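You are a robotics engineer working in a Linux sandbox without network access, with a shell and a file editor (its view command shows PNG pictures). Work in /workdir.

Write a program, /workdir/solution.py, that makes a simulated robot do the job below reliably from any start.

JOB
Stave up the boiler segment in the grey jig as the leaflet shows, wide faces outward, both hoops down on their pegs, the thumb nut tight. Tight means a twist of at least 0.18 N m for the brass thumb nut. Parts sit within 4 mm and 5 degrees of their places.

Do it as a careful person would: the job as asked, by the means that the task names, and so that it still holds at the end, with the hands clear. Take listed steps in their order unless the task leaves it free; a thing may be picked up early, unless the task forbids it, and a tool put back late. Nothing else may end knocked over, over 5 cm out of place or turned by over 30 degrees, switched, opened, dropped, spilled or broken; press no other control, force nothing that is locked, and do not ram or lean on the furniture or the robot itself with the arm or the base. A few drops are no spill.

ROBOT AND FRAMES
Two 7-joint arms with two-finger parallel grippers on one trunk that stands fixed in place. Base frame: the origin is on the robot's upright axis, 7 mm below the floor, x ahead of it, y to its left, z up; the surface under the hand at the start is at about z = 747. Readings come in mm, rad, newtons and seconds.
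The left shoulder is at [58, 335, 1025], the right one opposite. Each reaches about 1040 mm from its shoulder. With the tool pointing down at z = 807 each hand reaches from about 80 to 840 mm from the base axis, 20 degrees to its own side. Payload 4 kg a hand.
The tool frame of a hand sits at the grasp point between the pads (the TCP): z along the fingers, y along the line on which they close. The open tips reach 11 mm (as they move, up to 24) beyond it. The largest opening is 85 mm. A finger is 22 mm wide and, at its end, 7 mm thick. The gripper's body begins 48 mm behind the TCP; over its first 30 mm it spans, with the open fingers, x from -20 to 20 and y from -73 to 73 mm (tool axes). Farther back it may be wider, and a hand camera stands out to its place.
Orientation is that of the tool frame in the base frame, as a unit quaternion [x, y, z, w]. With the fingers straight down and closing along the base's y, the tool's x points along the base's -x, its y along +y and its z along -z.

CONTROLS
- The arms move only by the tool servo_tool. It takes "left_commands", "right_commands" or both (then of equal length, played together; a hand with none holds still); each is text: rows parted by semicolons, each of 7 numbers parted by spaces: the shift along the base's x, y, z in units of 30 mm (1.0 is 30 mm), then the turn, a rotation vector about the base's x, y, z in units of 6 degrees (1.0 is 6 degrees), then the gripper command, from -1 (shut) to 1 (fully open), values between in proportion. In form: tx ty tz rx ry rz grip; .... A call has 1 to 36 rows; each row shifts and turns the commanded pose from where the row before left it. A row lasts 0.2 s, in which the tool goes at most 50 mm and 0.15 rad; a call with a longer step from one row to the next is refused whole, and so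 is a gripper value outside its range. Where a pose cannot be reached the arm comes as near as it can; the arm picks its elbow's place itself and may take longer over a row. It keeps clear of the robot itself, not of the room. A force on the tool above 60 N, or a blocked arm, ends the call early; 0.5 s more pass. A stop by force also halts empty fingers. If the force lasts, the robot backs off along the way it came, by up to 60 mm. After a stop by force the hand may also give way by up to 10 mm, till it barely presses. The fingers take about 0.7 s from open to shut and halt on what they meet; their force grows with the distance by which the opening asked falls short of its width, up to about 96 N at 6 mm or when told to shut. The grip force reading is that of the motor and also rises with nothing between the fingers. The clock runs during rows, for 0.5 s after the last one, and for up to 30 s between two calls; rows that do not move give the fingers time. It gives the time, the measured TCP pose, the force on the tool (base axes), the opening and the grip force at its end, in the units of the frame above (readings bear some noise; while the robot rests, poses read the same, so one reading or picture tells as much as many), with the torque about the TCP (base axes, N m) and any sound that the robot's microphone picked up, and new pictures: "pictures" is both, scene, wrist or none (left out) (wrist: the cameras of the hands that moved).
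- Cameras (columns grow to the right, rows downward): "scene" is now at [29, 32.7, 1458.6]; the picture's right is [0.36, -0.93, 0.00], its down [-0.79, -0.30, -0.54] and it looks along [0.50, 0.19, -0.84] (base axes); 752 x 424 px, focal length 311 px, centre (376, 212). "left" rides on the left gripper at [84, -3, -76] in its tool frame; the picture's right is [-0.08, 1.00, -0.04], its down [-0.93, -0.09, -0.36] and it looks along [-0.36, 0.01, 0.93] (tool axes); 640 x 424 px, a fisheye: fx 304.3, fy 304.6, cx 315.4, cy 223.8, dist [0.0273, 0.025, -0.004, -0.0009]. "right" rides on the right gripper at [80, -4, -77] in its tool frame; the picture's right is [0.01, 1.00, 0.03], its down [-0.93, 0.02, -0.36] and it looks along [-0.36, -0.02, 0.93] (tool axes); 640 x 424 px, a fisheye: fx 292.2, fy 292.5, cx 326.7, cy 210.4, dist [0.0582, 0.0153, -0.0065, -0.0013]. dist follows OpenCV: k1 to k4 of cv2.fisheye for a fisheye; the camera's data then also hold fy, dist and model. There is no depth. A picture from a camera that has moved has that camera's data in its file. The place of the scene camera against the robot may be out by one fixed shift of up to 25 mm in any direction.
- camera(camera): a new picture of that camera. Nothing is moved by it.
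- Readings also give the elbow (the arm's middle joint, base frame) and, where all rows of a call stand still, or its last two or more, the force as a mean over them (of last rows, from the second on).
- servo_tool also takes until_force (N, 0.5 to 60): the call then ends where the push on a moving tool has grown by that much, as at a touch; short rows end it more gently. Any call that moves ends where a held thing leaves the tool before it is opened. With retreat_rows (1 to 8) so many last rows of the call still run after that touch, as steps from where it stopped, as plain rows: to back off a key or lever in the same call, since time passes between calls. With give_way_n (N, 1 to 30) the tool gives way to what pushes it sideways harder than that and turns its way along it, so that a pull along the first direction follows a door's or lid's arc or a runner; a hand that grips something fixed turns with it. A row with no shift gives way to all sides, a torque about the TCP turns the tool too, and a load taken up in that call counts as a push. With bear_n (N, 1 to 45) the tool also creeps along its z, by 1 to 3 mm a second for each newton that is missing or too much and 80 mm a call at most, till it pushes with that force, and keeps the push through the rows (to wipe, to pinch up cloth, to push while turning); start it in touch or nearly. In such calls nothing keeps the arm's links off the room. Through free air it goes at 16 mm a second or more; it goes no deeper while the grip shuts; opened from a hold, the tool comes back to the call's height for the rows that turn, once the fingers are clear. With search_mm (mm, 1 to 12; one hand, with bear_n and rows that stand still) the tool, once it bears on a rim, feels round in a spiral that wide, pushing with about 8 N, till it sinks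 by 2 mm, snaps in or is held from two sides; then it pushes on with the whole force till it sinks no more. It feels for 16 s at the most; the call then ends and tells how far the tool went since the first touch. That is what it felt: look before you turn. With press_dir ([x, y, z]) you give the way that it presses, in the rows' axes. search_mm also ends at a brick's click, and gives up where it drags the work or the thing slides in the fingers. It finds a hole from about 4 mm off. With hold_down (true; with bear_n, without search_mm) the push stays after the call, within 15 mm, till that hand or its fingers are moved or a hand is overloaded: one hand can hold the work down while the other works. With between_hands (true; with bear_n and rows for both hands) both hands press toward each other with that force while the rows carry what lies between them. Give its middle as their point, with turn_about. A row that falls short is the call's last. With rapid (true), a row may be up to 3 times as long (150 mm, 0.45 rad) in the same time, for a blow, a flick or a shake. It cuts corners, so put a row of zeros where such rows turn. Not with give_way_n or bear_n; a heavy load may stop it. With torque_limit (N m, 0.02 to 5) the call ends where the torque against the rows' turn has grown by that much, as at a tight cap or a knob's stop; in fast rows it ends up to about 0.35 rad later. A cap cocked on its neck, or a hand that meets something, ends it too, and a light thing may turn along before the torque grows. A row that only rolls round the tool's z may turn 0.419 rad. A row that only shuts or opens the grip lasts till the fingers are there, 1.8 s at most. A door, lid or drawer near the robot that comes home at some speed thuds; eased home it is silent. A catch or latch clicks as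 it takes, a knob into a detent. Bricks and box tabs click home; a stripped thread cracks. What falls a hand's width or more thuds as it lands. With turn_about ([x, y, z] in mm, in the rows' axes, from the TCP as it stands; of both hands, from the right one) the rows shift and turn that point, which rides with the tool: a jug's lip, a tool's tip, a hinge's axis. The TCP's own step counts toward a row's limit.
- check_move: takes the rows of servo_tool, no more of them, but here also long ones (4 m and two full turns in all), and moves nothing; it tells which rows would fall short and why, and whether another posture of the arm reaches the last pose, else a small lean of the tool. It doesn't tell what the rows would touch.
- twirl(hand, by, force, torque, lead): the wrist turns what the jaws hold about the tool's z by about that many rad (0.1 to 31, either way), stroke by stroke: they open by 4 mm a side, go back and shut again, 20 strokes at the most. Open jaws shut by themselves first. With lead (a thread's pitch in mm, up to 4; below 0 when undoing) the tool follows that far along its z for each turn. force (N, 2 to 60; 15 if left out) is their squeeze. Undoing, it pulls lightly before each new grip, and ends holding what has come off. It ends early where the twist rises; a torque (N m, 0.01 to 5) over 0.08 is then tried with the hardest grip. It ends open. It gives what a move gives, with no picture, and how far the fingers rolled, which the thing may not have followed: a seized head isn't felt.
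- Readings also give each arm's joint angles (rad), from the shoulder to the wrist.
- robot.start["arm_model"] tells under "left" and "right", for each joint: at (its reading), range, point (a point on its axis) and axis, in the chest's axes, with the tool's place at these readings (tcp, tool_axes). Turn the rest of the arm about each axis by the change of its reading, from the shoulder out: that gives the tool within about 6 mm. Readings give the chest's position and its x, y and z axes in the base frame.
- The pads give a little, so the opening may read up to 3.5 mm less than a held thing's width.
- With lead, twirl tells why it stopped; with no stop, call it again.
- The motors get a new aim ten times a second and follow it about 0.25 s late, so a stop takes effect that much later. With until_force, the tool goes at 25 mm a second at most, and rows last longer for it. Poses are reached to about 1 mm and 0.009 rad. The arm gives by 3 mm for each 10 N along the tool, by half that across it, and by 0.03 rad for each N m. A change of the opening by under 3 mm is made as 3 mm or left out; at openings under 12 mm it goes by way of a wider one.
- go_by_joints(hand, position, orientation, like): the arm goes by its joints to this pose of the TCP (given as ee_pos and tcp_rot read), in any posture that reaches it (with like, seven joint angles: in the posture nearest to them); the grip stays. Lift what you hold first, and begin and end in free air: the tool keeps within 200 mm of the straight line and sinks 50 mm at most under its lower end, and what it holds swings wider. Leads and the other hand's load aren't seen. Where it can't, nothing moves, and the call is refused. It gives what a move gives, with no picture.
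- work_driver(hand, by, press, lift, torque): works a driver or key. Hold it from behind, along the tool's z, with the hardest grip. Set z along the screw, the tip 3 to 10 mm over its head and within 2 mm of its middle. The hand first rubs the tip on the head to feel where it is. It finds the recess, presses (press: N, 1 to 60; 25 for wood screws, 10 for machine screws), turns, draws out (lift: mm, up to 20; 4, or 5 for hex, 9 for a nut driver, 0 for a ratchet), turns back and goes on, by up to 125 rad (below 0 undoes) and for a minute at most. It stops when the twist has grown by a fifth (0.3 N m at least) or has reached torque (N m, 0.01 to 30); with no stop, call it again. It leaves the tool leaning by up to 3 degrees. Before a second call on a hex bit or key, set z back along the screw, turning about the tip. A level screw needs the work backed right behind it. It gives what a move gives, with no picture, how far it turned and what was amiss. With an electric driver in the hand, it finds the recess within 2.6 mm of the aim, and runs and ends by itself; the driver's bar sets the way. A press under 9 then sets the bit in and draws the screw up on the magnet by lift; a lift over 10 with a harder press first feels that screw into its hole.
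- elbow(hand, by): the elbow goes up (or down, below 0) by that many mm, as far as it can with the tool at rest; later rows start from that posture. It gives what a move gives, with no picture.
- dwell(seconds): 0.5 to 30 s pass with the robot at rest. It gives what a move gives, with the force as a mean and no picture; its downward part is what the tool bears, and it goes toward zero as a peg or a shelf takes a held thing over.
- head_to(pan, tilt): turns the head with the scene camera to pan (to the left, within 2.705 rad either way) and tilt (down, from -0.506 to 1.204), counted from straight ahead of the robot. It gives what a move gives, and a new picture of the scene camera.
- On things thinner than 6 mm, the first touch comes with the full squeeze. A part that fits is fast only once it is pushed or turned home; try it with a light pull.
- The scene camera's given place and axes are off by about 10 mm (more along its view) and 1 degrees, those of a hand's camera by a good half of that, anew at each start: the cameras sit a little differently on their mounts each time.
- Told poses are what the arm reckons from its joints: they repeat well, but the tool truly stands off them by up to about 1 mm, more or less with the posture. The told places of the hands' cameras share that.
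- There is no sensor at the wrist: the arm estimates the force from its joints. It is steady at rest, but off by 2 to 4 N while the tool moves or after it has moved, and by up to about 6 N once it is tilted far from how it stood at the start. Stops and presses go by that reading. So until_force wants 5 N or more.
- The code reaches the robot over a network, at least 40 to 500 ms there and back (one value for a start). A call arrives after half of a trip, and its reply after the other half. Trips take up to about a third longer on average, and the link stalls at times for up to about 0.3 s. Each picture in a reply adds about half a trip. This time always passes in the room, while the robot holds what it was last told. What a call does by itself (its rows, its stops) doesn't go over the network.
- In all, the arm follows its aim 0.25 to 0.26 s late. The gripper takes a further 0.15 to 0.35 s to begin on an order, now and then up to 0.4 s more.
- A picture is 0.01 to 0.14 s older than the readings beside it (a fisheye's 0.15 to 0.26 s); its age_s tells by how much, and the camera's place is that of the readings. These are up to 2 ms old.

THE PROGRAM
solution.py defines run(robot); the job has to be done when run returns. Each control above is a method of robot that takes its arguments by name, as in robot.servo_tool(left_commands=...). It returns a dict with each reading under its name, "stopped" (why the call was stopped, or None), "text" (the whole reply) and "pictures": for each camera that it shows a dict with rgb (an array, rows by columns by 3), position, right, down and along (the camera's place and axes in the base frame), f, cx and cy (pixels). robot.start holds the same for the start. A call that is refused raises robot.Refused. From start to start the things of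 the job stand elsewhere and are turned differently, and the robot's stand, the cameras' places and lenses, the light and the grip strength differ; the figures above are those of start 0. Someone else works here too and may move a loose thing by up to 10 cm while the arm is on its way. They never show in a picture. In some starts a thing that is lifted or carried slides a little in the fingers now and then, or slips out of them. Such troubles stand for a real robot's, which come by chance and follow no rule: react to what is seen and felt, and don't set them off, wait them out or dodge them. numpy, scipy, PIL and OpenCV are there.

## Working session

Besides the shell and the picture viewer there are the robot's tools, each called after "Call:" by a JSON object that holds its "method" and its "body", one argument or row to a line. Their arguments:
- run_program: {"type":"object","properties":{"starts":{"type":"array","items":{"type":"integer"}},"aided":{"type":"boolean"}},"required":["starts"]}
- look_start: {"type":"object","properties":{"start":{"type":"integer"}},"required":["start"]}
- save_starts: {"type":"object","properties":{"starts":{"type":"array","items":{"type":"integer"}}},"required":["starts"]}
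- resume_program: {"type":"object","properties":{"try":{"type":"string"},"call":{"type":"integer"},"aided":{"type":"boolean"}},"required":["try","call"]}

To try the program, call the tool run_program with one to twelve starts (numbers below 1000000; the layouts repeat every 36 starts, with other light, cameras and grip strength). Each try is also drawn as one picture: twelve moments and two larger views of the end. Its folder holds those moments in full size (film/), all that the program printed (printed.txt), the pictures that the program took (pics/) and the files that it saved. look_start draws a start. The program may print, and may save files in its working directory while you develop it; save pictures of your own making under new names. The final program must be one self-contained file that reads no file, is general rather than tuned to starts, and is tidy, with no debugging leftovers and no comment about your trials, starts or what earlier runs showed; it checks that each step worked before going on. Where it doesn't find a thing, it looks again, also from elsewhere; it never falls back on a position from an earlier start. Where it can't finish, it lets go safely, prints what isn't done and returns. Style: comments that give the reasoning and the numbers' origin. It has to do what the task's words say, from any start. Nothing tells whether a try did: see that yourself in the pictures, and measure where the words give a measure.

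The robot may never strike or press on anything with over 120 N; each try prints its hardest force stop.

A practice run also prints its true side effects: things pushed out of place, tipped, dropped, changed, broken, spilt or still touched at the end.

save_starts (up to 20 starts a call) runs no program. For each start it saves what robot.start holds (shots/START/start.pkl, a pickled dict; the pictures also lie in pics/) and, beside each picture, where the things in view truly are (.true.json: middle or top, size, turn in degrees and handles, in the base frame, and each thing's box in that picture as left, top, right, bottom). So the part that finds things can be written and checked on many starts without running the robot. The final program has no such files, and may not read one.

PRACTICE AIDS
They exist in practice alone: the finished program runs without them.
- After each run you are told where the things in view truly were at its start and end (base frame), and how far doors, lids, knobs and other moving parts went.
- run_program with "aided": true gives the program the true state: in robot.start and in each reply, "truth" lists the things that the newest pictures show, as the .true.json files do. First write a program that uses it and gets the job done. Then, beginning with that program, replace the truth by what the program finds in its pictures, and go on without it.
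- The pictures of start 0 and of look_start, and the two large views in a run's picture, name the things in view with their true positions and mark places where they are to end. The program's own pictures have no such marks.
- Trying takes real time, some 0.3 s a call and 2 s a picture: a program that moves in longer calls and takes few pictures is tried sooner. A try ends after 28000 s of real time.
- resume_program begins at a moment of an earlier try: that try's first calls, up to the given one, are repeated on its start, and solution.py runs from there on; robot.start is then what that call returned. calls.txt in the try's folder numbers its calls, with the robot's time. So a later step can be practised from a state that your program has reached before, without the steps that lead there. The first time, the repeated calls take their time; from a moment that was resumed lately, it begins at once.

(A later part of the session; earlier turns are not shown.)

```bash
cd /workdir; wc -l src/*; cat src/1_shapes.py src/2_vision.py
```

```text
  297 src/1_shapes.py
  238 src/2_vision.py
  163 src/3_arm.py
  223 src/4_bench.py
   90 src/5_find.py
  213 src/6_hand.py
  115 src/7_job.py
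    9 src/9_run.py
 1348 total
"""Staves up the boiler segment in its jig, in the order of the leaflet.

Everything is found by matching the edges of simple solid models against the hand cameras' pictures.
The jig serves as the calibration target for the cameras and gives the size of the kit. Each part is
looked at again just before it is gripped, again in the hand over the jig, and once more in its place.

Lengths are in mm and angles in degrees unless said otherwise. A pose is a 4 x 4 matrix.
"""
import itertools

import cv2
import numpy as np
from scipy.optimize import linear_sum_assignment
from scipy.spatial.transform import Rotation

X, Y, Z = np.eye(3)


class Failed(Exception):
    """A step did not work; the text says which."""


class Lost(Exception):
    """A thing is not where it was thought to be, or has left the hand, near this place."""

    def __init__(self, place):
        super().__init__()
        self.place = place


# ----------------------------------------------------------------------------------------------
# Poses
# ----------------------------------------------------------------------------------------------

def frame(axes=np.eye(3), origin=(0, 0, 0)):
    pose = np.eye(4)
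    pose[:3, :3], pose[:3, 3] = axes, origin
    return pose


def shift(vector):
    return frame(origin=vector)


def turn(vector, about=(0, 0, 0)):
    """The turn by a rotation vector in degrees, about a point."""
    axes = cv2.Rodrigues(np.radians(np.asarray(vector, float)))[0]
    return frame(axes, about - axes @ about)


def turn_between(start, end):
    """The rotation vector in degrees that takes one pose's axes to another's."""
    return Rotation.from_matrix(end[:3, :3] @ start[:3, :3].T).as_rotvec(degrees=True)


def inverse(pose):
    return frame(pose[:3, :3].T, -pose[:3, 3] @ pose[:3, :3])


def apply(pose, points):
    return np.asarray(points, float) @ pose[:3, :3].T + pose[:3, 3]


def norm(vectors):
    return np.sqrt(np.sum(np.square(vectors), axis=-1))


def unit(vectors):
    return vectors / (norm(vectors)[..., None] + 1e-12)


def heading(degrees):
    return np.array([np.cos(np.radians(degrees)), np.sin(np.radians(degrees)), 0.0])


def bearing(vector):
    return np.degrees(np.arctan2(vector[1], vector[0]))


def wrap(degrees, period=360):
    return (degrees + period / 2) % period - period / 2


def angle(a, b):
    return np.degrees(np.arccos(np.clip(unit(a) @ unit(b), -1, 1)))


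def swing(a, b):
    """The smallest rotation vector in degrees that takes direction a to direction b."""
    return unit(np.cross(a, b)) * angle(a, b)


# ----------------------------------------------------------------------------------------------
# Solid models
# ----------------------------------------------------------------------------------------------

def polygon(sides, apothem):
    """A regular polygon with a flat toward x."""
    angles = (np.arange(sides) + 0.5) * 2 * np.pi / sides
    return np.c_[np.cos(angles), np.sin(angles)] * apothem / np.cos(np.pi / sides)


def rectangle(half_x, half_y):
    return np.array([(-half_x, -half_y), (half_x, -half_y), (half_x, half_y), (-half_x, half_y)])


class Solid:
    """A prism along z. Its outline is a radius or a convex polygon; a hole has the same form."""

    def __init__(self, bottom, top, outline, hole=0.0, at=(0, 0)):
        self.bottom, self.top, self.hole, self.at = bottom, top, hole, np.array(at, float)
        self.radius = outline if np.isscalar(outline) else None
        self.corners = polygon(24, outline * np.cos(np.pi / 24)) if self.radius else np.array(outline, float)
        self.sides = np.roll(self.corners, -1, 0) - self.corners
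        self.normals = unit(np.c_[self.sides[:, 1], -self.sides[:, 0]])
        self.offsets = np.sum(self.normals * self.corners, 1)
        self.middle = np.r_[self.at, (bottom + top) / 2]
        self.extent = np.hypot(norm(self.corners).max(), (top - bottom) / 2)
        self.fixed_edges = np.vstack([self._rims(1.0), self._uprights(self.corners[:4 * (len(self.corners) == 4)])]
                                     + [self._rims(hole / (self.radius or self.offsets[0]))] * bool(hole))

    def _rims(self, factor):
        """Rows of point and tangent along the top and bottom rims; short edges are sampled closer."""
        if self.radius:
            angles = np.linspace(0, 2 * np.pi, int(10 + self.radius * factor), endpoint=False)
            points = np.c_[np.cos(angles), np.sin(angles)] * self.radius
            tangents = np.c_[-np.sin(angles), np.cos(angles)]
        else:
            counts = np.maximum(1, np.sqrt(norm(self.sides) * factor)).astype(int)
            along = np.concatenate([(np.arange(n) + 1) / (n + 1) for n in counts])[:, None]
            tangents = np.repeat(self.sides, counts, 0)
            points = np.repeat(self.corners, counts, 0) + along * tangents
        level = np.ones(len(points))
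        return np.vstack([np.c_[points * factor + self.at, level * z, unit(tangents), level * 0]
                          for z in (self.bottom, self.top)])

    def _uprights(self, feet):
        heights = np.linspace(self.bottom, self.top, int(3 + (self.top - self.bottom) / 7))[1:-1]
        return np.array([[*(foot + self.at), z, *Z] for foot in feet for z in heights]).reshape(-1, 6)

    def edges(self, eye):
        """The sharp edges, and for a round or many-sided solid its outline as seen from the eye."""
        if len(self.corners) == 4:
            return self.fixed_edges
        eye = eye[:2] - self.at
        rays = self.corners - eye
        spread = np.arctan2(rays[:, 0] * eye[1] - rays[:, 1] * eye[0], -rays @ eye)
        return np.vstack([self.fixed_edges, self._uprights(self.corners[[spread.argmin(), spread.argmax()]])])

    def hides(self, points, eye, skin):
        """Which points' lines of sight pass through the solid, less a skin of this thickness."""
        def span(room, rate):
            ratio = room / np.where(np.abs(rate) < 1e-9, 1e-9, rate)
            return np.where(rate <= -1e-9, ratio, 0).max(1), np.where(rate > -1e-9, ratio, 1).min(1)

        sight = eye - points
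        depth, rate = (points[:, :2] - self.at) @ self.normals.T, sight[:, :2] @ self.normals.T
        enter, leave = span(np.c_[self.offsets - depth, self.top - points[:, 2], points[:, 2] - self.bottom] - skin,
                            np.c_[rate, sight[:, 2], -sight[:, 2]])
        hidden = enter < leave
        if self.hole:
            hole_in, hole_out = span(self.hole + skin - depth, rate)
            hidden &= (enter < hole_in) | (leave > hole_out)
        return hidden

    def distance(self, points):
        """How far points lie outside the solid (negative inside)."""
        flat = points[..., :2] - self.at
        if len(self.corners) == 4:
            beyond = np.abs(flat) - np.abs(self.corners).max(0)
            across = norm(np.maximum(beyond, 0)) + np.minimum(beyond.max(-1), 0)
        else:
            radius = norm(flat)
            across = radius - norm(self.corners[0])
            if self.hole:
                across = np.maximum(across, self.hole - radius)
        along = np.maximum(points[..., 2] - self.top, self.bottom - points[..., 2])
        return np.hypot(np.maximum(across, 0), np.maximum(along, 0)) + np.minimum(np.maximum(across, along), 0)


class Shape:
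    """A kind of thing. It looks the same again after a turn by `period` about its z (0: it is round)."""

    def __init__(self, name, period, solids):
        self.name, self.period, self.solids = name, period, solids
        self.hull = np.vstack([solid.fixed_edges[:, :3] for solid in solids]
                              + [[*(corner + solid.at), z] for solid in solids
                                 for corner in solid.corners for z in (solid.bottom, solid.top)])
        self.height = self.hull[:, 2].max()
        self.middle = Z * (self.height + self.hull[:, 2].min()) / 2
        self.extent = norm(self.hull - self.middle).max()


# The kit at its nominal size, as measured with calibrated close-up pictures. Origins lie at the
# middle of the underside; the jig's lies on top of its plate, with x toward a tall peg.
PLATE, RING_TOP, POST_TOP, STUD_TOP = 12.6, 15.7, 96.9, 114.7
PEG_CIRCLE, SHORT_PEG, TALL_PEG = 65.0, 28.2, 54.6
DISC_TOP = 11.6
JIG = Shape("jig", 180, [
    Solid(-PLATE, 0, rectangle(76.7, 76.7)), Solid(0, RING_TOP, polygon(12, 52.8), hole=44.6),
    Solid(0, POST_TOP, 7.44), Solid(POST_TOP, STUD_TOP, 3.9),
    *(Solid(0, TALL_PEG, 4.53, at=(side * PEG_CIRCLE, 0)) for side in (1, -1)),
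    *(Solid(0, SHORT_PEG, 4.53, at=(0, side * PEG_CIRCLE)) for side in (1, -1))])
FORMER = Shape("former", 0, [Solid(0.5, DISC_TOP - 0.8, 38.3, hole=7.94), Solid(DISC_TOP, 24.5, 13.85, hole=7.94)])
SLEEVE = Shape("sleeve", 0, [Solid(0, 51.0, 12.2, hole=7.96)])
NUT = Shape("thumb nut", 0, [Solid(3.0, 16.4, 15.6, hole=3.8)])
HOOP = Shape("hoop", 180, [Solid(0, 13.0, polygon(12, 50.4), hole=44.8),
                           *(Solid(0, 13.0, rectangle(12.6, 7.2), at=(side * 60.7, 0)) for side in (1, -1))])
# The wide face of a stave looks toward its -y.
STAVE = Shape("stave", 360, [Solid(0, 87.0, [(-11.35, -2.38), (11.35, -2.38), (10.05, 2.38), (-10.05, 2.38)])])
RACK = Shape("rack", 180, [Solid(0, 14.7, rectangle(54.6, 33.8))])
SLOTS = [np.array([33.95 * column, 20.75 * row, 3.9]) for row in (-1, 1) for column in (-1, 0, 1)]
FULL_RACK = Shape("rack", 180, RACK.solids + [Solid(z, z + STAVE.height, rectangle(11, 2.38), at=(x, y))
                                              for x, y, z in SLOTS])
STICK = Shape("wax stick", 0, [Solid(0, 46.0, 5.5)])


class Thing:
    """A shape at a pose. `size` is its scale against the nominal shape."""

    def __init__(self, shape, pose, size=1.0):
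        self.shape, self.pose, self.size = shape, pose, size
        self.support = 0.0

    def at(self, pose):
        return Thing(self.shape, pose, self.size)

    def world(self, points):
        return apply(self.pose, np.asarray(points) * self.size)

    def local(self, points):
        return (points - self.pose[:3, 3]) @ self.pose[:3, :3] / self.size

    @property
    def origin(self):
        return self.pose[:3, 3]

    @property
    def axis(self):
        return self.pose[:3, 2]

    @property
    def middle(self):
        return self.world(self.shape.middle)

    def hides(self, points, eye, skin=0.15):
        points, eye = self.local(points), self.local(eye)
        sight = unit(eye - points)
        hidden = np.zeros(len(points), bool)
        for solid in self.shape.solids:
            away = solid.middle - eye
            near = ~hidden & (away @ away - (sight @ away) ** 2 < solid.extent ** 2)
            if near.any():
                hidden[near] = solid.hides(points[near], eye, skin)
        return hidden

    def edges(self, eye, others=()):
        """Points and tangents of the edges that can be seen from the eye."""
        rows = np.vstack([solid.edges(self.local(eye)) for solid in self.shape.solids])
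        points, tangents = self.world(rows[:, :3]), rows[:, 3:] @ self.pose[:3, :3].T
        for thing in [self, *(other for other in others if other is not self)]:
            seen = ~thing.hides(points, eye)
            points, tangents = points[seen], tangents[seen]
        return points, tangents

    def distance(self, points):
        points = self.local(points)
        return self.size * np.min([solid.distance(points) for solid in self.shape.solids], axis=0)


# Half the width of a finger pad.
PAD = 11.0


def fingertip(opening):
    """How far the tips reach beyond the TCP: they swing on links of 57.5 mm, from 11 mm when open."""
    return np.sqrt(57.5 ** 2 - (opening / 2 - 5.5) ** 2) - 34.0


def finger_balls(opening):
    """Both fingers as rows of centre and radius in the tool frame: pads of 22 x 7 mm, then the links."""
    tip, half = fingertip(opening), opening / 2
    balls = [(x, half + 3.5, tip - back, 3.6) for x in (-8, -4, 0, 4, 8) for back in (3, 8, 14, 20, 26, 32)]
    balls += [(x, half + out, tip - back, radius) for x in (-6, 6) for out, back, radius
              in ((7, 24, 5), (8, 33, 6), (9, 44, 8), (18, 47, 8), (26, 52, 8))]
    balls += [(x, (half + 26) * (1 - part) + 60 * part, (tip - 52) * (1 - part) - 72 * part, 10)
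              for x in (-8, 8) for part in (0.3, 0.65, 1)]
    balls += [(x, (half + 9) * (1 - part) + 14 * part, (tip - 44) * (1 - part) - 77 * part, 8)
              for x in (-12, 12) for part in (0.2, 0.45, 0.7)]
    return np.vstack([balls, np.array(balls) * (1, -1, 1, 1)])


# Behind the fingers: the palm, the wrist, the camera on its bracket, and the plug opposite to it.
BODY_BALLS = np.array([(0, 0, -95, 40), (0, 0, -135, 46), (0, 0, -185, 50), (0, 0, -245, 50), (0, 0, -309, 60),
                       (86, 0, -86, 24), (62, 0, -112, 22), (50, 0, -160, 36), (-55, 0, -110, 22)], float)


# ----------------------------------------------------------------------------------------------
# Seeing
# ----------------------------------------------------------------------------------------------

# Shares of a model's edge points that find an edge: a chance fit over several views stays under SURE.
# LIKELY is enough for a thing that is expected at just that place.
SURE, LIKELY = 0.56, 0.42


def sample(image, pixels, how=cv2.INTER_LINEAR):
    pixels = pixels.astype(np.float32)
    return cv2.remap(image, pixels[..., 0], pixels[..., 1], how)


class Offset:
    """A small correction to a camera's told pose, in the camera's own frame."""

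    def __init__(self):
        self.pose = np.eye(4)


class View:
    """One picture with its camera. `mount` is shared by a camera's views, `drift` is this view's own."""

    def __init__(self, picture, mount, tool=None, opening=None):
        left, _, right = np.linalg.svd(np.array([picture[key] for key in ("right", "down", "along")]).T)
        self.told = frame(left @ right, picture["position"])
        self.mount, self.drift, self.tool = mount, Offset(), tool
        self.focal = np.array([picture["f"], picture.get("fy", picture["f"])])
        self.centre = np.array([picture["cx"], picture["cy"]])
        self.bend = picture.get("dist") if picture.get("model") == "fisheye" else None
        self.rgb = np.array(picture["rgb"], np.uint8)
        self.clear = self._clear_part(opening)

    def _clear_part(self, opening):
        """The pixels that show the room: not the border, the fisheye's dark rim or the own fingers."""
        rows, columns = np.indices(self.rgb.shape[:2])
        clear = np.zeros(rows.shape, np.uint8)
        clear[4:-4, 4:-4] = 1
        if self.tool is not None:
            clear[np.hypot(columns - self.centre[0], rows - self.centre[1]) > 305] = 0
            balls = finger_balls(opening)
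            centres = apply(self.tool, balls[:, :3])
            radii = self.focal[0] * balls[:, 3] / norm(centres - self.eye) + 2
            for pixel, radius in zip(self.project(centres), radii):
                cv2.circle(clear, tuple(np.rint(pixel).astype(int).tolist()), int(radius), 0, -1)
        return clear

    @property
    def pose(self):
        return self.told @ self.mount.pose @ self.drift.pose

    @property
    def eye(self):
        return self.pose[:3, 3]

    def project(self, points):
        seen = apply(inverse(self.pose), points)
        if self.bend is None:
            return self.centre + self.focal * seen[..., :2] / np.maximum(seen[..., 2:], 1e-3)
        off_axis = norm(seen[..., :2]) + 1e-9
        theta = np.arctan2(off_axis, seen[..., 2])
        bent = theta * np.polyval([*self.bend[::-1], 1], np.minimum(theta, 1.4) ** 2)
        return self.centre + self.focal * seen[..., :2] * (bent / off_axis)[..., None]

    def shows(self, points):
        return sample(self.clear, self.project(np.atleast_2d(points))[None], cv2.INTER_NEAREST)[0] > 0

    def edge_map(self, blur):
        """Per pixel: the doubled angle of the edge there as a vector of length 0 to 1, and 1 if clear.

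        Each edge is scaled by its own contrast, so that light and colours hardly matter."""
        image = cv2.GaussianBlur(self.rgb.astype(np.float32), (0, 0), 0.8)
        dx, dy = (cv2.Scharr(image, -1, *order) / 32 for order in ((1, 0), (0, 1)))
        xx, xy, yy = (np.einsum("ijk,ijk->ij", a, b) for a, b in ((dx, dx), (dx, dy), (dy, dy)))
        grain = 4 * np.median((xx + yy)[self.clear > 0]) + 4
        contrast = cv2.dilate(xx + yy, np.ones((3, 3))) + grain
        edges = np.dstack([xx - yy, 2 * xy]) * (self.clear / contrast)[..., None]
        edges = cv2.GaussianBlur(edges, (0, 0), blur) * np.hypot(1, blur / 0.8)
        return np.dstack([edges / np.maximum(1, norm(edges))[..., None], self.clear]).astype(np.float32)

    def nearest_edges(self, pixels, normals, reach):
        """Along each normal: how far off the best edge within reach lies, and its weight from 0 to 1."""
        steps = np.arange(-reach - 1, reach + 1.01, 0.5)
        lines = pixels[:, None] + normals[:, None] * steps[:, None]
        image = cv2.GaussianBlur(self.rgb.astype(np.float32), (0, 0), 0.5)
        along = normals[:, None, ::-1] * (-1, 1)
        profile = np.mean([sample(image, lines + along * aside, cv2.INTER_CUBIC)
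                           for aside in (-1.5, -0.5, 0.5, 1.5)], axis=0)
        slope = norm(profile[:, 2:] - profile[:, :-2])
        before, here, after = slope[:, :-2], slope[:, 1:-1], slope[:, 2:]
        merit = np.sqrt(here) * (here > before) * (here >= after) * np.exp(-0.7 * (steps[2:-2] / reach) ** 2)
        best = np.arange(len(pixels)), merit.argmax(1)
        vertex = 0.25 * (before - after)[best] / np.minimum((before - 2 * here + after)[best], -1e-6)
        # Grain alone makes slopes of about 4 grey levels a pixel.
        weight = np.clip((here[best] - 4) / 8, 0, 1) * (merit[best] > 0)
        return steps[2:-2][best[1]] + np.clip(vertex, -0.5, 0.5), weight

    def match(self, thing, others, reach):
        """Pairs the thing's visible edge points with edges of the picture.

        Returns the points, how many pixels each moves across its edge per mm, the misses and the weights."""
        points, tangents = thing.edges(self.eye, others)
        if len(points):
            keep = self.shows(points) & (np.abs(np.sum(tangents * unit(points - self.eye), 1)) < 0.99)
            points, tangents = points[keep], tangents[keep]
        if not len(points):
            return points, points, np.zeros(0), np.zeros(0)
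        pixels = self.project(points)
        rates = (self.project(points[:, None] + 0.01 * np.eye(3)) - pixels[:, None]) / 0.01
        normals = unit(np.einsum("ij,ijk->ik", tangents, rates))[:, ::-1] * (-1, 1)
        return (points, np.einsum("ijk,ik->ij", rates, normals), *self.nearest_edges(pixels, normals, reach))


class Freedom:
    """Lets a fit move a Thing or an Offset. `spread` is the doubt about its present pose: shifts and
    turns along the axes of `basis` (a camera's own for an Offset), then the relative size."""

    def __init__(self, target, shifts, turns, basis=None, size=0.0):
        self.target, self.basis = target, basis
        self.spread = np.r_[np.broadcast_to(shifts, 3), np.radians(np.broadcast_to(turns, 3)), size]
        if basis is None and isinstance(target, Thing):
            self.basis = shift(target.middle)

    def effect(self, thing, view, points, rates):
        """Pixels that the matched points move for one spread of each freedom."""
        if self.target is thing:
            basis, sign = self.basis, 1
        elif self.target is view.mount or self.target is view.drift:
            basis, sign = view.pose, -1
        else:
            return np.zeros((len(points), 7))
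        moments = np.cross(points - basis[:3, 3], rates)
        growth = np.sum((points - thing.origin) * rates, 1)
        return sign * np.c_[rates @ basis[:3, :3], moments @ basis[:3, :3], growth] * self.spread

    def move(self, step):
        step = step * self.spread
        change = shift(step[:3]) @ turn(np.degrees(step[3:6]))
        if self.basis is None:
            self.target.pose = self.target.pose @ change
        else:
            self.target.pose = self.basis @ change @ inverse(self.basis) @ self.target.pose
            self.target.size *= 1 + step[6]


def fit(things, views, freedoms, others=(), reaches=(4, 3, 2, 1.5)):
    """Moves what is free until the things' edges lie on the pictures' edges (robust least squares).

    Leaves in each thing's `support` the share of its visible edge points that found an edge."""
    moved = np.zeros(7 * len(freedoms))
    for reach in reaches:
        matches = [(thing, view, *view.match(thing, [*things, *others], reach)) for thing in things for view in views]
        effects = np.vstack([np.hstack([freedom.effect(*match[:4]) for freedom in freedoms]) for match in matches])
        misses, weights = (np.concatenate([match[column] for match in matches]) for column in (4, 5))
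        step = np.zeros_like(moved)
        for tolerance in reach * (0.2 + 0.5 ** np.arange(1, 8)):
            weighted = effects.T * (2 * weights / (1 + ((misses - effects @ step) / tolerance) ** 2))
            step = np.linalg.solve(weighted @ effects + np.eye(len(step)), weighted @ misses - moved)
        moved += step
        for freedom, part in zip(freedoms, step.reshape(-1, 7)):
            freedom.move(part)
    hits = weights * (np.abs(misses - effects @ step) < 0.8)
    for thing in things:
        own = np.concatenate([np.full(len(match[2]), match[0] is thing) for match in matches])
        thing.support = hits[own].sum() / max(own.sum(), 12)


def drifts(views):
    """The arm's told pose is true to about half a mm, differently in each posture."""
    return [Freedom(view.drift, 0.4, 0.06) for view in views]


class EdgeSpace:
    """What several views say about edges over a patch of the bench, level by level.

    A cell holds a quadratic form whose value for a direction tells how well an edge in that direction,
    through that cell, agrees with the pictures. A shape is then tried at every cell at once."""

    PAIRS = ([0, 1, 2, 0, 0, 1], [0, 1, 2, 1, 2, 2])

    def __init__(self, views, patch, half, cell):
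        self.views, self.patch, self.cell, self.levels = views, patch, cell, {}
        self.xs, self.ys = (np.arange(-side, side + cell, cell) for side in np.broadcast_to(half, 2))
        self.maps = [view.edge_map(max(0.6, 0.6 * cell * view.focal[0] / (view.eye[2] - patch[2, 3])))
                     for view in views]

    def level(self, index):
        if index not in self.levels:
            cells = np.dstack(np.broadcast_arrays(self.xs[None], self.ys[:, None], index * self.cell))
            total, count = 0, 0
            first, second = self.PAIRS
            for view, edge_map in zip(self.views, self.maps):
                seen = sample(edge_map, view.project(apply(self.patch, cells)))
                camera = inverse(self.patch) @ view.pose
                rays = unit(cells - camera[:3, 3]).astype(np.float32)
                right, down, along = camera[:3, :3].T.astype(np.float32)
                # The picture's right and down, carried from the optical axis over to each ray.
                carry = (rays + along) / (1.001 + rays @ along)[..., None]
                right, down = (axis - carry * (rays @ axis)[..., None] for axis in (right, down))
                cosine, sine = seen[..., :1], seen[..., 1:2]
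                total = total + (down[..., first] * (cosine * down - sine * right)[..., second]
                                 - right[..., first] * (cosine * right + sine * down)[..., second])
                count = count + seen[..., 2:]
            self.levels[index] = total / np.maximum(count, min(2, len(self.views)))
        return self.levels[index]

    def scores(self, thing):
        """How well the thing, posed over the patch's origin in its frame, fits when shifted to each cell."""
        eyes = [thing.middle + 300 * Z + 130 * heading(way) for way in (30, 150, 270)]
        points, tangents = (np.vstack(part) for part in zip(*(thing.edges(eye) for eye in eyes)))
        forms = tangents[:, self.PAIRS[0]] * tangents[:, self.PAIRS[1]] * (1, 1, 1, 2, 2, 2)
        cells, owner = np.unique(np.rint(points / self.cell).astype(int), axis=0, return_inverse=True)
        weights = np.zeros((len(cells), 6), np.float32)
        # From above an upright edge is seen much shortened, and counts that much less.
        np.add.at(weights, owner.ravel(), forms / np.sum(1 - 0.75 * tangents[:, 2] ** 2))
        rim = np.abs(cells[:, :2]).max()
        rows, columns = len(self.ys) - 2 * rim, len(self.xs) - 2 * rim
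        total = sum(self.level(z)[rim + y:rim + y + rows, rim + x:rim + x + columns] @ weight
                    for (x, y, z), weight in zip(cells, weights))
        return np.pad(total, rim)

    def search(self, thing, poses, count):
        """The best few places for the thing in any of these poses, as new things with their score."""
        found = []
        for pose in poses:
            scores = self.scores(thing.at(pose))
            peaks = np.argwhere((scores == cv2.dilate(scores, np.ones((9, 9)))) & (scores > 0.05))
            for row, column in peaks[np.argsort(-scores[tuple(peaks.T)])[:count]]:
                found.append(thing.at(self.patch @ shift((self.xs[column], self.ys[row], 0)) @ pose))
                found[-1].support = scores[row, column]
        best = []
        for guess in sorted(found, key=lambda guess: -guess.support):
            if len(best) < count and all(norm(guess.middle - other.middle) > 4 * self.cell for other in best):
                best.append(guess)
        return best
```

```bash
cd /workdir; cat src/3_arm.py src/4_bench.py
```

```text
# ----------------------------------------------------------------------------------------------
# Moving
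# ----------------------------------------------------------------------------------------------

DOWN = frame(np.diag([-1.0, 1.0, -1.0]))
# Link lengths from the robot's arm model. The stretched arm reaches 735 mm to the wrist.
UPPER_ARM, FOREARM, HAND = 420.8, 314.4, 309.4
REACH = 724.0
# A row may go 50 mm and 0.15 rad.
ROW_MM, ROW_DEGREES = 45.0, 8.3
OPEN, SHUT = 85.0, 0.0
# About where the camera sits in the tool frame, and a line of sight that passes the fingers.
CAMERA, FREE_SIGHT = np.array([82.0, 0, -76]), np.array([-0.21, 0, 0.98])


def pointing(yaw, lean=(0, 0, 0)):
    """The tool pointing down, turned about the upright and then leant by a rotation vector."""
    return turn(lean) @ turn(Z * yaw) @ DOWN


def yaw_and_lean(tool):
    lean = swing(-Z, tool[:3, 2])
    return bearing(-(turn(-lean) @ tool)[:3, 0]), lean


def between(start, end, part):
    return frame((turn(turn_between(start, end) * part) @ start)[:3, :3],
                 start[:3, 3] + part * (end[:3, 3] - start[:3, 3]))


def ramp(value, begin, limit):
    """A cost that is 0 before `begin`, grows to 1 at `limit` and is infinite past it."""
    part = (value - begin) / (limit - begin)
    return np.where(part > 1, np.inf, np.maximum(part, 0) ** 2)


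class Link:
    """The robot, with its newest reply."""

    def __init__(self, robot):
        self.robot, self.reply = robot, robot.start

    def call(self, control, **arguments):
        try:
            reply = getattr(self.robot, control)(**arguments)
        except self.robot.Refused as refusal:
            raise Failed(f"{control} was refused: {refusal}") from refusal
        self.reply = {**self.reply, **reply}
        return reply


class Arm:
    """One arm with its gripper and camera. Rows are steps, so it keeps track of the commanded pose."""

    def __init__(self, link, side):
        self.link, self.side = link, side
        self.outward = 1 if side == "left" else -1
        self.shoulder = np.array(link.reply["chest position"]) + (59, 335 * self.outward, 0)
        self.aim, self.opening = self.tool, min(self.width, OPEN)
        self.mount = Offset()
        self.first_view = View(link.reply["pictures"][side], self.mount, self.tool, self.width)
        # What the hand holds, that thing's pose in the tool frame, and the opening it makes.
        self.load = self.held = self.held_width = None

    def reading(self, name):
        return np.array(self.link.reply[f"{self.side}_{name}"], float)

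    @property
    def tool(self):
        return frame(Rotation.from_quat(self.reading("tcp_rot")).as_matrix(), self.reading("ee_pos"))

    @property
    def width(self):
        return float(self.reading("gripper_width"))

    @property
    def carried(self):
        return self.tool @ self.held

    def posture(self, tools):
        """For tool poses: the wrist, its distance from the shoulder, its bend and its roll.

        The arm keeps its elbow about 30 degrees outward of straight up."""
        wrists = tools[..., :3, 3] - HAND * tools[..., :3, 2]
        stretch = norm(wrists - self.shoulder)
        line, length = unit(wrists - self.shoulder), np.clip(stretch, 150, UPPER_ARM + FOREARM - 1)[..., None]
        along = (UPPER_ARM ** 2 - FOREARM ** 2 + length ** 2) / (2 * length)
        up = unit(Z - line * line[..., 2:])
        aside = (0.87 * up + 0.5 * self.outward * np.cross(up, line)) * np.sqrt(np.abs(UPPER_ARM ** 2 - along ** 2))
        forearm = np.einsum("...i,...ij->...j", unit(line * (length - along) - aside), tools[..., :3, :3])
        bend = np.degrees(np.arccos(np.clip(forearm[..., 2], -1, 1)))
        return wrists, stretch, bend, np.degrees(np.arctan2(forearm[..., 1], forearm[..., 0]))

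    def strain(self, tools):
        """How near tool poses come to the arm's limits; infinite where it cannot take them.

        The wrist bends by 117 and rolls by 175 degrees at most; the margins allow for another elbow."""
        wrists, stretch, bend, roll = self.posture(tools)
        return (ramp(stretch, 660, REACH) + ramp(stretch, 400, 310) + ramp(wrists[..., 0], 300, 190)
                + ramp(bend, 100, 113) + ramp(bend, 40, 20) + ramp(np.abs(roll), 115, 155))

    def follow(self, path, step=ROW_MM, rest=0, **options):
        """Goes through the tool poses at `step` mm a row, then rests for some rows.

        Returns whether the move ran to its end."""
        rows, poses = [], [self.aim]
        for goal in path:
            start = poses[-1]
            move, twist = goal[:3, 3] - start[:3, 3], turn_between(start, goal)
            count = int(max(norm(move) / step, norm(twist) / min(ROW_DEGREES, step / 2))) + 1
            rows += [np.r_[move / 30, twist / 6] / count] * count
            poses += [between(start, goal, (index + 1) / count) for index in range(count)]
        rows += [np.zeros(6)] * rest
        poses += poses[-1:] * rest
        for first in range(0, len(rows), 36):
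            text = ";".join(" ".join(f"{value:.5f}" for value in (*row, self.opening / 42.5 - 1))
                            for row in rows[first:first + 36])
            reply = self.link.call("servo_tool", **{self.side + "_commands": text}, **options)
            self.aim = poses[first:first + 37][-1]
            cut_short = reply["stopped"] or "the commanded pose" in reply["text"]
            if cut_short:
                self._take_up_aim(reply["text"], poses[first:first + 37])
            self.check_load()
            if cut_short:
                return False
        return True

    def check_load(self):
        if self.load and ("left the tool" in self.link.reply["text"] or self.width < self.held_width - 3):
            place, self.load = self.load.at(self.carried).middle, None
            raise Lost(place)

    def _take_up_aim(self, text, poses):
        """After a touch the commanded pose stays on the rows' line; after other stops it is the measured one."""
        self.aim = self.tool
        if "on the row" in text:
            here, stops = self.tool[:3, 3], []
            for start, end in itertools.pairwise(poses):
                line = end[:3, 3] - start[:3, 3]
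                stops.append(between(start, end, np.clip((here - start[:3, 3]) @ line / (line @ line + 1e-9), -1, 1)))
            self.aim = min(stops, key=lambda stop: norm(stop[:3, 3] - here))

    def go(self, tool, step=ROW_MM, **options):
        return self.follow([tool], step, **options)

    def nudge(self, vector, step=ROW_MM, **options):
        return self.go(shift(vector) @ self.aim, step, **options)

    def carry(self, pose, step, **options):
        """Moves the load toward a pose, making up for what the tool now lags sideways behind its aim."""
        lag = np.clip((self.aim - self.tool)[:3, 3] * (1, 1, 0), -0.8, 0.8)
        return self.go(shift(0.6 * lag) @ pose @ inverse(self.held), step, **options)

    def grip(self, opening):
        self.opening = opening
        self.follow([], rest=1)

    def view(self):
        reply = self.link.call("camera", camera=self.side)
        self.check_load()
        return View(reply["pictures"][self.side], self.mount, self.tool, self.width)


class Bench:
    """The two arms and what they know about the things on the bench."""

    def __init__(self, robot):
        self.link = Link(robot)
        self.arms = [Arm(self.link, side) for side in ("left", "right")]
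        self.jig = None
        self.things, self.fitted = [], []
        self.active = None

    @property
    def size(self):
        return self.jig.size

    @property
    def top(self):
        """The bench top under the jig: x to the right, y toward the leaflet."""
        return shift(self.jig.origin - Z * PLATE * self.size) @ turn(Z * bearing(self.jig.pose[:3, 0]))

    @property
    def level(self):
        return self.jig.origin[2] - PLATE * self.size

    def all(self, shape):
        return [thing for thing in self.things if thing.shape is shape]

    # Free movement -----------------------------------------------------------------------------

    def clearance(self, tools, balls, ignore=()):
        """For each tool pose, the least room between these balls on the tool and the known things."""
        centres = np.einsum("nij,kj->nki", tools[:, :3, :3], balls[:, :3]) + tools[:, None, :3, 3]
        room = np.full(centres.shape[:2], 100.0)
        for thing in self.things:
            if thing not in ignore:
                near = norm(centres - thing.middle) < thing.shape.extent * thing.size + balls[:, 3] + 30
                room[near] = np.minimum(room[near], thing.distance(centres[near]))
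        return np.minimum((room - balls[:, 3]).min(1), 30)

    def trespass(self, tools, opening):
        """How far the hand reaches behind the kit, where the leaflet stands and leans back."""
        balls, tools = np.vstack([finger_balls(opening), BODY_BALLS]), inverse(self.top) @ tools
        centres = np.einsum("nij,kj->nki", tools[:, :3, :3], balls[:, :3]) + tools[:, None, :3, 3]
        return np.maximum((centres[..., 1] + balls[:, 3] - 0.25 * centres[..., 2]).max(1) - 180, 0)

    def bulk(self, arm):
        """The hand and its load as balls in the tool frame."""
        balls = [finger_balls(arm.width), finger_balls(max(arm.opening, arm.width * bool(arm.load))), BODY_BALLS]
        if arm.load:
            hull = arm.load.at(arm.held).world(arm.load.shape.hull[::2])
            balls.append(np.c_[hull, np.zeros(len(hull))])
        return np.vstack(balls)

    def route(self, arm, start, end):
        """Tool poses that go up, across and down, as low as clears everything.

        Where the arm is too short the tool leans toward the shoulder, about its lowest point."""
        balls = self.bulk(arm)

        def fitted(tool, height):
            for _ in range(60):
                centres = apply(tool, balls[:, :3])
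                lowest = np.argmin(centres[:, 2] - balls[:, 3])
                rise = Z * max(0, height - centres[lowest, 2] + balls[lowest, 3])
                tool, pivot = shift(rise) @ tool, centres[lowest] + rise
                wrist, stretch, _, _ = arm.posture(tool)
                if stretch < REACH + 3:
                    break
                tool = turn(unit(np.cross(wrist - pivot, arm.shoulder - pivot)) * (stretch - REACH - 2.5) / 7, pivot) @ tool
            return tool

        def climb(tool, height):
            rise = height - np.min(apply(tool, balls[:, :3])[:, 2] - balls[:, 3])
            return [fitted(tool, level) for level in np.linspace(height - rise, height, int(max(rise, 0) / 35) + 2)[1:]]

        (first_yaw, first_lean), (last_yaw, last_lean) = yaw_and_lean(start), yaw_and_lean(end)
        short_way = wrap(last_yaw - first_yaw)
        line = end[:3, 3] - start[:3, 3]
        for yaw in (short_way, short_way - np.copysign(360, short_way)):
            count = int(max(norm(line) / 42, np.hypot(yaw, norm(last_lean - first_lean)) / 7.5)) + 1
            straight = [shift(start[:3, 3] + part * line)
                        @ pointing(first_yaw + part * yaw, first_lean + part * (last_lean - first_lean))
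                        for part in np.arange(1, count + 1) / count]
            # Just over the staves, just over the stud, and well over all.
            for height in self.level + np.array([112, 143, 175]) * self.size:
                across = [fitted(tool, height) for tool in straight]
                path = climb(start, height) + across + climb(end, height)[-2::-1] + [end]
                if np.abs(np.diff(arm.posture(np.array([start] + path))[3])).max() > 180:
                    break
                dense = [between(a, b, part) for a, b in itertools.pairwise([fitted(start, height)] + across)
                         for part in (0.25, 0.5, 0.75, 1)]
                if self.clearance(np.array(dense), balls, [arm.load]).min() > 10:
                    return [b for a, b in itertools.pairwise([start] + path) if not np.allclose(a, b, atol=1e-6)]
        raise Failed(f"the {arm.side} arm has no way to where it is wanted")

    def travel(self, arm, tool, opening=None):
        """Takes one hand to a pose in free air, with the other one out of the way."""
        for other in self.arms:
            if other is not arm:
                self.park(other)
        self.active = arm
        self.move(arm, tool, opening)

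    def move(self, arm, tool, opening=None):
        if opening is not None:
            arm.opening = opening
        if not arm.follow(self.route(arm, arm.aim, tool), rest=1):
            raise Failed(f"the {arm.side} arm was stopped on its way")

    def park(self, arm):
        """Beside the trunk and high, with the camera to the outside."""
        home = shift(arm.shoulder + (250, 80 * arm.outward, 40)) @ pointing(-90 * arm.outward)
        if norm(arm.aim[:3, 3] - home[:3, 3]) > 20:
            self.move(arm, home)

    # Looking -----------------------------------------------------------------------------------

    def viewpoint(self, target, distance, arms, unlike=()):
        """The arm and tool pose that best show a point, from another side than the views in `unlike`."""
        leans = [np.zeros(3)] + [heading(way) * lean for way in range(0, 360, 45) for lean in (15, 30)]
        stand_off = shift(-CAMERA - distance * FREE_SIGHT)
        tools = np.array([shift(target) @ pointing(yaw, lean) @ stand_off for yaw in range(0, 360, 30) for lean in leans])
        tools[:, 2, 3] = np.maximum(tools[:, 2, 3], self.level + 135 * self.size)
        sights = unit(tools[:, :3] @ np.r_[CAMERA, 1] - target)
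        costs = (ramp(self.clearance(tools, np.vstack([finger_balls(OPEN), BODY_BALLS])), 25, 15)
                 + self.trespass(tools, OPEN) / 5 + 4 * (1 - sights[:, 2]))
        for view in unlike:
            costs += 3 * np.exp(-(norm(sights - unit(view.eye - target)) / 0.45) ** 2)
        options = []
        for arm in arms:
            effort = np.abs(arm.posture(tools)[3] - arm.posture(arm.aim)[3]) / 200
            total = costs + arm.strain(tools) + effort + norm(tools[:, :3, 3] - arm.aim[:3, 3]) / 600
            options.append((total.min(), arm, tools[total.argmin()]))
        cost, arm, tool = min(options, key=lambda option: option[0])
        if not np.isfinite(cost):
            raise Failed("no hand can look at a place on the bench")
        return arm, tool

    def look_at(self, target, distance=220, unlike=()):
        arm, tool = self.viewpoint(target, distance, [arm for arm in self.arms if not arm.load], unlike)
        self.travel(arm, tool, OPEN)
        return arm.view()

    def first_views(self):
        """Pictures to find the jig in: those at the start, then with the hands moved about."""
        for arm in self.arms:
            yield arm.first_view
        for step in ((60, 40, 0), (-160, 40, 0)):
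            for arm in self.arms:
                arm.nudge(np.array(step) * (1, arm.outward, 1), rest=2)
                yield arm.view()

    def find_jig(self):
        for view in self.first_views():
            # All that the arms can reach ahead, at the height of a work bench.
            space = EdgeSpace([view], shift((560, 0, 750)), (360, 480), 5)
            guesses = space.search(Thing(JIG, np.eye(4), 1.02), [turn(Z * yaw) for yaw in range(0, 180, 10)], 3)
            guesses += [guess.at(guess.pose @ turn(Z * 90)) for guess in guesses]
            for guess in guesses * 2:
                fit([guess], [view], [Freedom(guess, (8, 8, 15), (0, 0, 6))], reaches=(5, 3, 1.5))
            self.jig = max(guesses, key=lambda guess: guess.support)
            if self.jig.support > 0.65:
                self.things = [self.jig]
                self.face_jig()
                return
        raise Failed("the jig was not found")

    def face_jig(self):
        """The jig looks the same after half a turn; its y is to point away from the robot."""
        if self.jig.pose[:2, 1] @ self.jig.origin[:2] < 0:
            self.jig.pose = self.jig.pose @ turn(Z * 180)

    def calibration_poses(self, arm):
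        """Views of the jig spread over the wrist's roll, each leaning another way.

        They are near and far by turns, which tells the jig's size from the camera's place."""
        leans = [heading(way) * lean for way in range(0, 360, 30) for lean in (10, 25)]
        turns = np.array([shift(self.jig.origin + 15 * Z) @ pointing(yaw, lean)
                          for yaw in range(0, 360, 15) for lean in leans])
        rolls = np.array([120, 60, 0, -60, -120]) * np.sign(arm.posture(arm.aim)[3] + 1e-6)
        chosen = []
        for roll, distance in zip(rolls, (340, 250, 250, 340, 250)):
            tools = turns @ shift(-CAMERA - distance * FREE_SIGHT)
            costs = (arm.strain(tools) + self.trespass(tools, OPEN) / 5 + ramp(tools[:, 2, 3] - self.level, 195, 180)
                     + ((arm.posture(tools)[3] - roll) / 25) ** 2
                     + sum(2 * np.exp(-(norm(tools[:, :3, 2] - tool[:3, 2]) / 0.45) ** 2) for tool in chosen))
            if np.isfinite(costs.min()):
                chosen.append(tools[costs.argmin()])
        return chosen

    def lock_on(self, view):
        """The jig as one uncalibrated view shows it, or None."""
        heights = [shift(Z * height) for height in range(-36, 37, 6)]
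        guesses = EdgeSpace([view], self.jig.pose, 125, 3).search(self.jig, heights, 1)
        for guess in guesses * 2:
            fit([guess], [view], [Freedom(guess, (6, 6, 15), 1)], reaches=(5, 3, 1.5))
        best = max(guesses, key=lambda guess: guess.support, default=None)
        return best if best and best.support > SURE else None

    def calibrate(self, views):
        """Finds the jig's pose and size together with how the two cameras truly sit on the hands.

        Their told places are about 5 mm and half a degree off, far more than the parts' play."""
        seen = [(view, jig) for view in views if (jig := self.lock_on(view))]
        views = [view for view, _ in seen]
        if min(sum(view.mount is arm.mount for view in views) for arm in self.arms) < 4:
            raise Failed("the jig was not seen well enough to calibrate the cameras")
        # A linear first guess. Unknown: the jig's origin and growth, then each mount's shift and turn.
        rows = []
        for view, jig in seen:
            axes, sight = view.told[:3, :3], jig.origin - view.eye
            mount = np.c_[axes, np.cross(axes.T, sight).T]
            rows.append(np.c_[np.eye(3), -sight, np.hstack([-mount * (view.mount is arm.mount) for arm in self.arms])])
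        rows = np.vstack(rows + [np.diag(1 / np.r_[[1e6] * 3, 0.05, ([5] * 3 + [0.01] * 3) * 2])])
        guess = np.linalg.lstsq(rows, np.concatenate([jig.origin for _, jig in seen] + [np.zeros(16)]), rcond=None)[0]
        self.jig.pose[:3, 3], self.jig.size = guess[:3], self.size * (1 + guess[3])
        for arm, mount in zip(self.arms, guess[4:].reshape(2, 6)):
            arm.mount.pose = shift(mount[:3]) @ turn(np.degrees(mount[3:]))
        for reaches in ((5, 4, 3), (2, 1.5, 1.5)):
            fit([self.jig], views, [Freedom(self.jig, 5, (0, 0, 2), size=0.02), *drifts(views),
                                    *(Freedom(arm.mount, 4, 0.7) for arm in self.arms)], reaches=reaches)
        if self.jig.support < SURE:
            raise Failed("the views of the jig do not agree")
```

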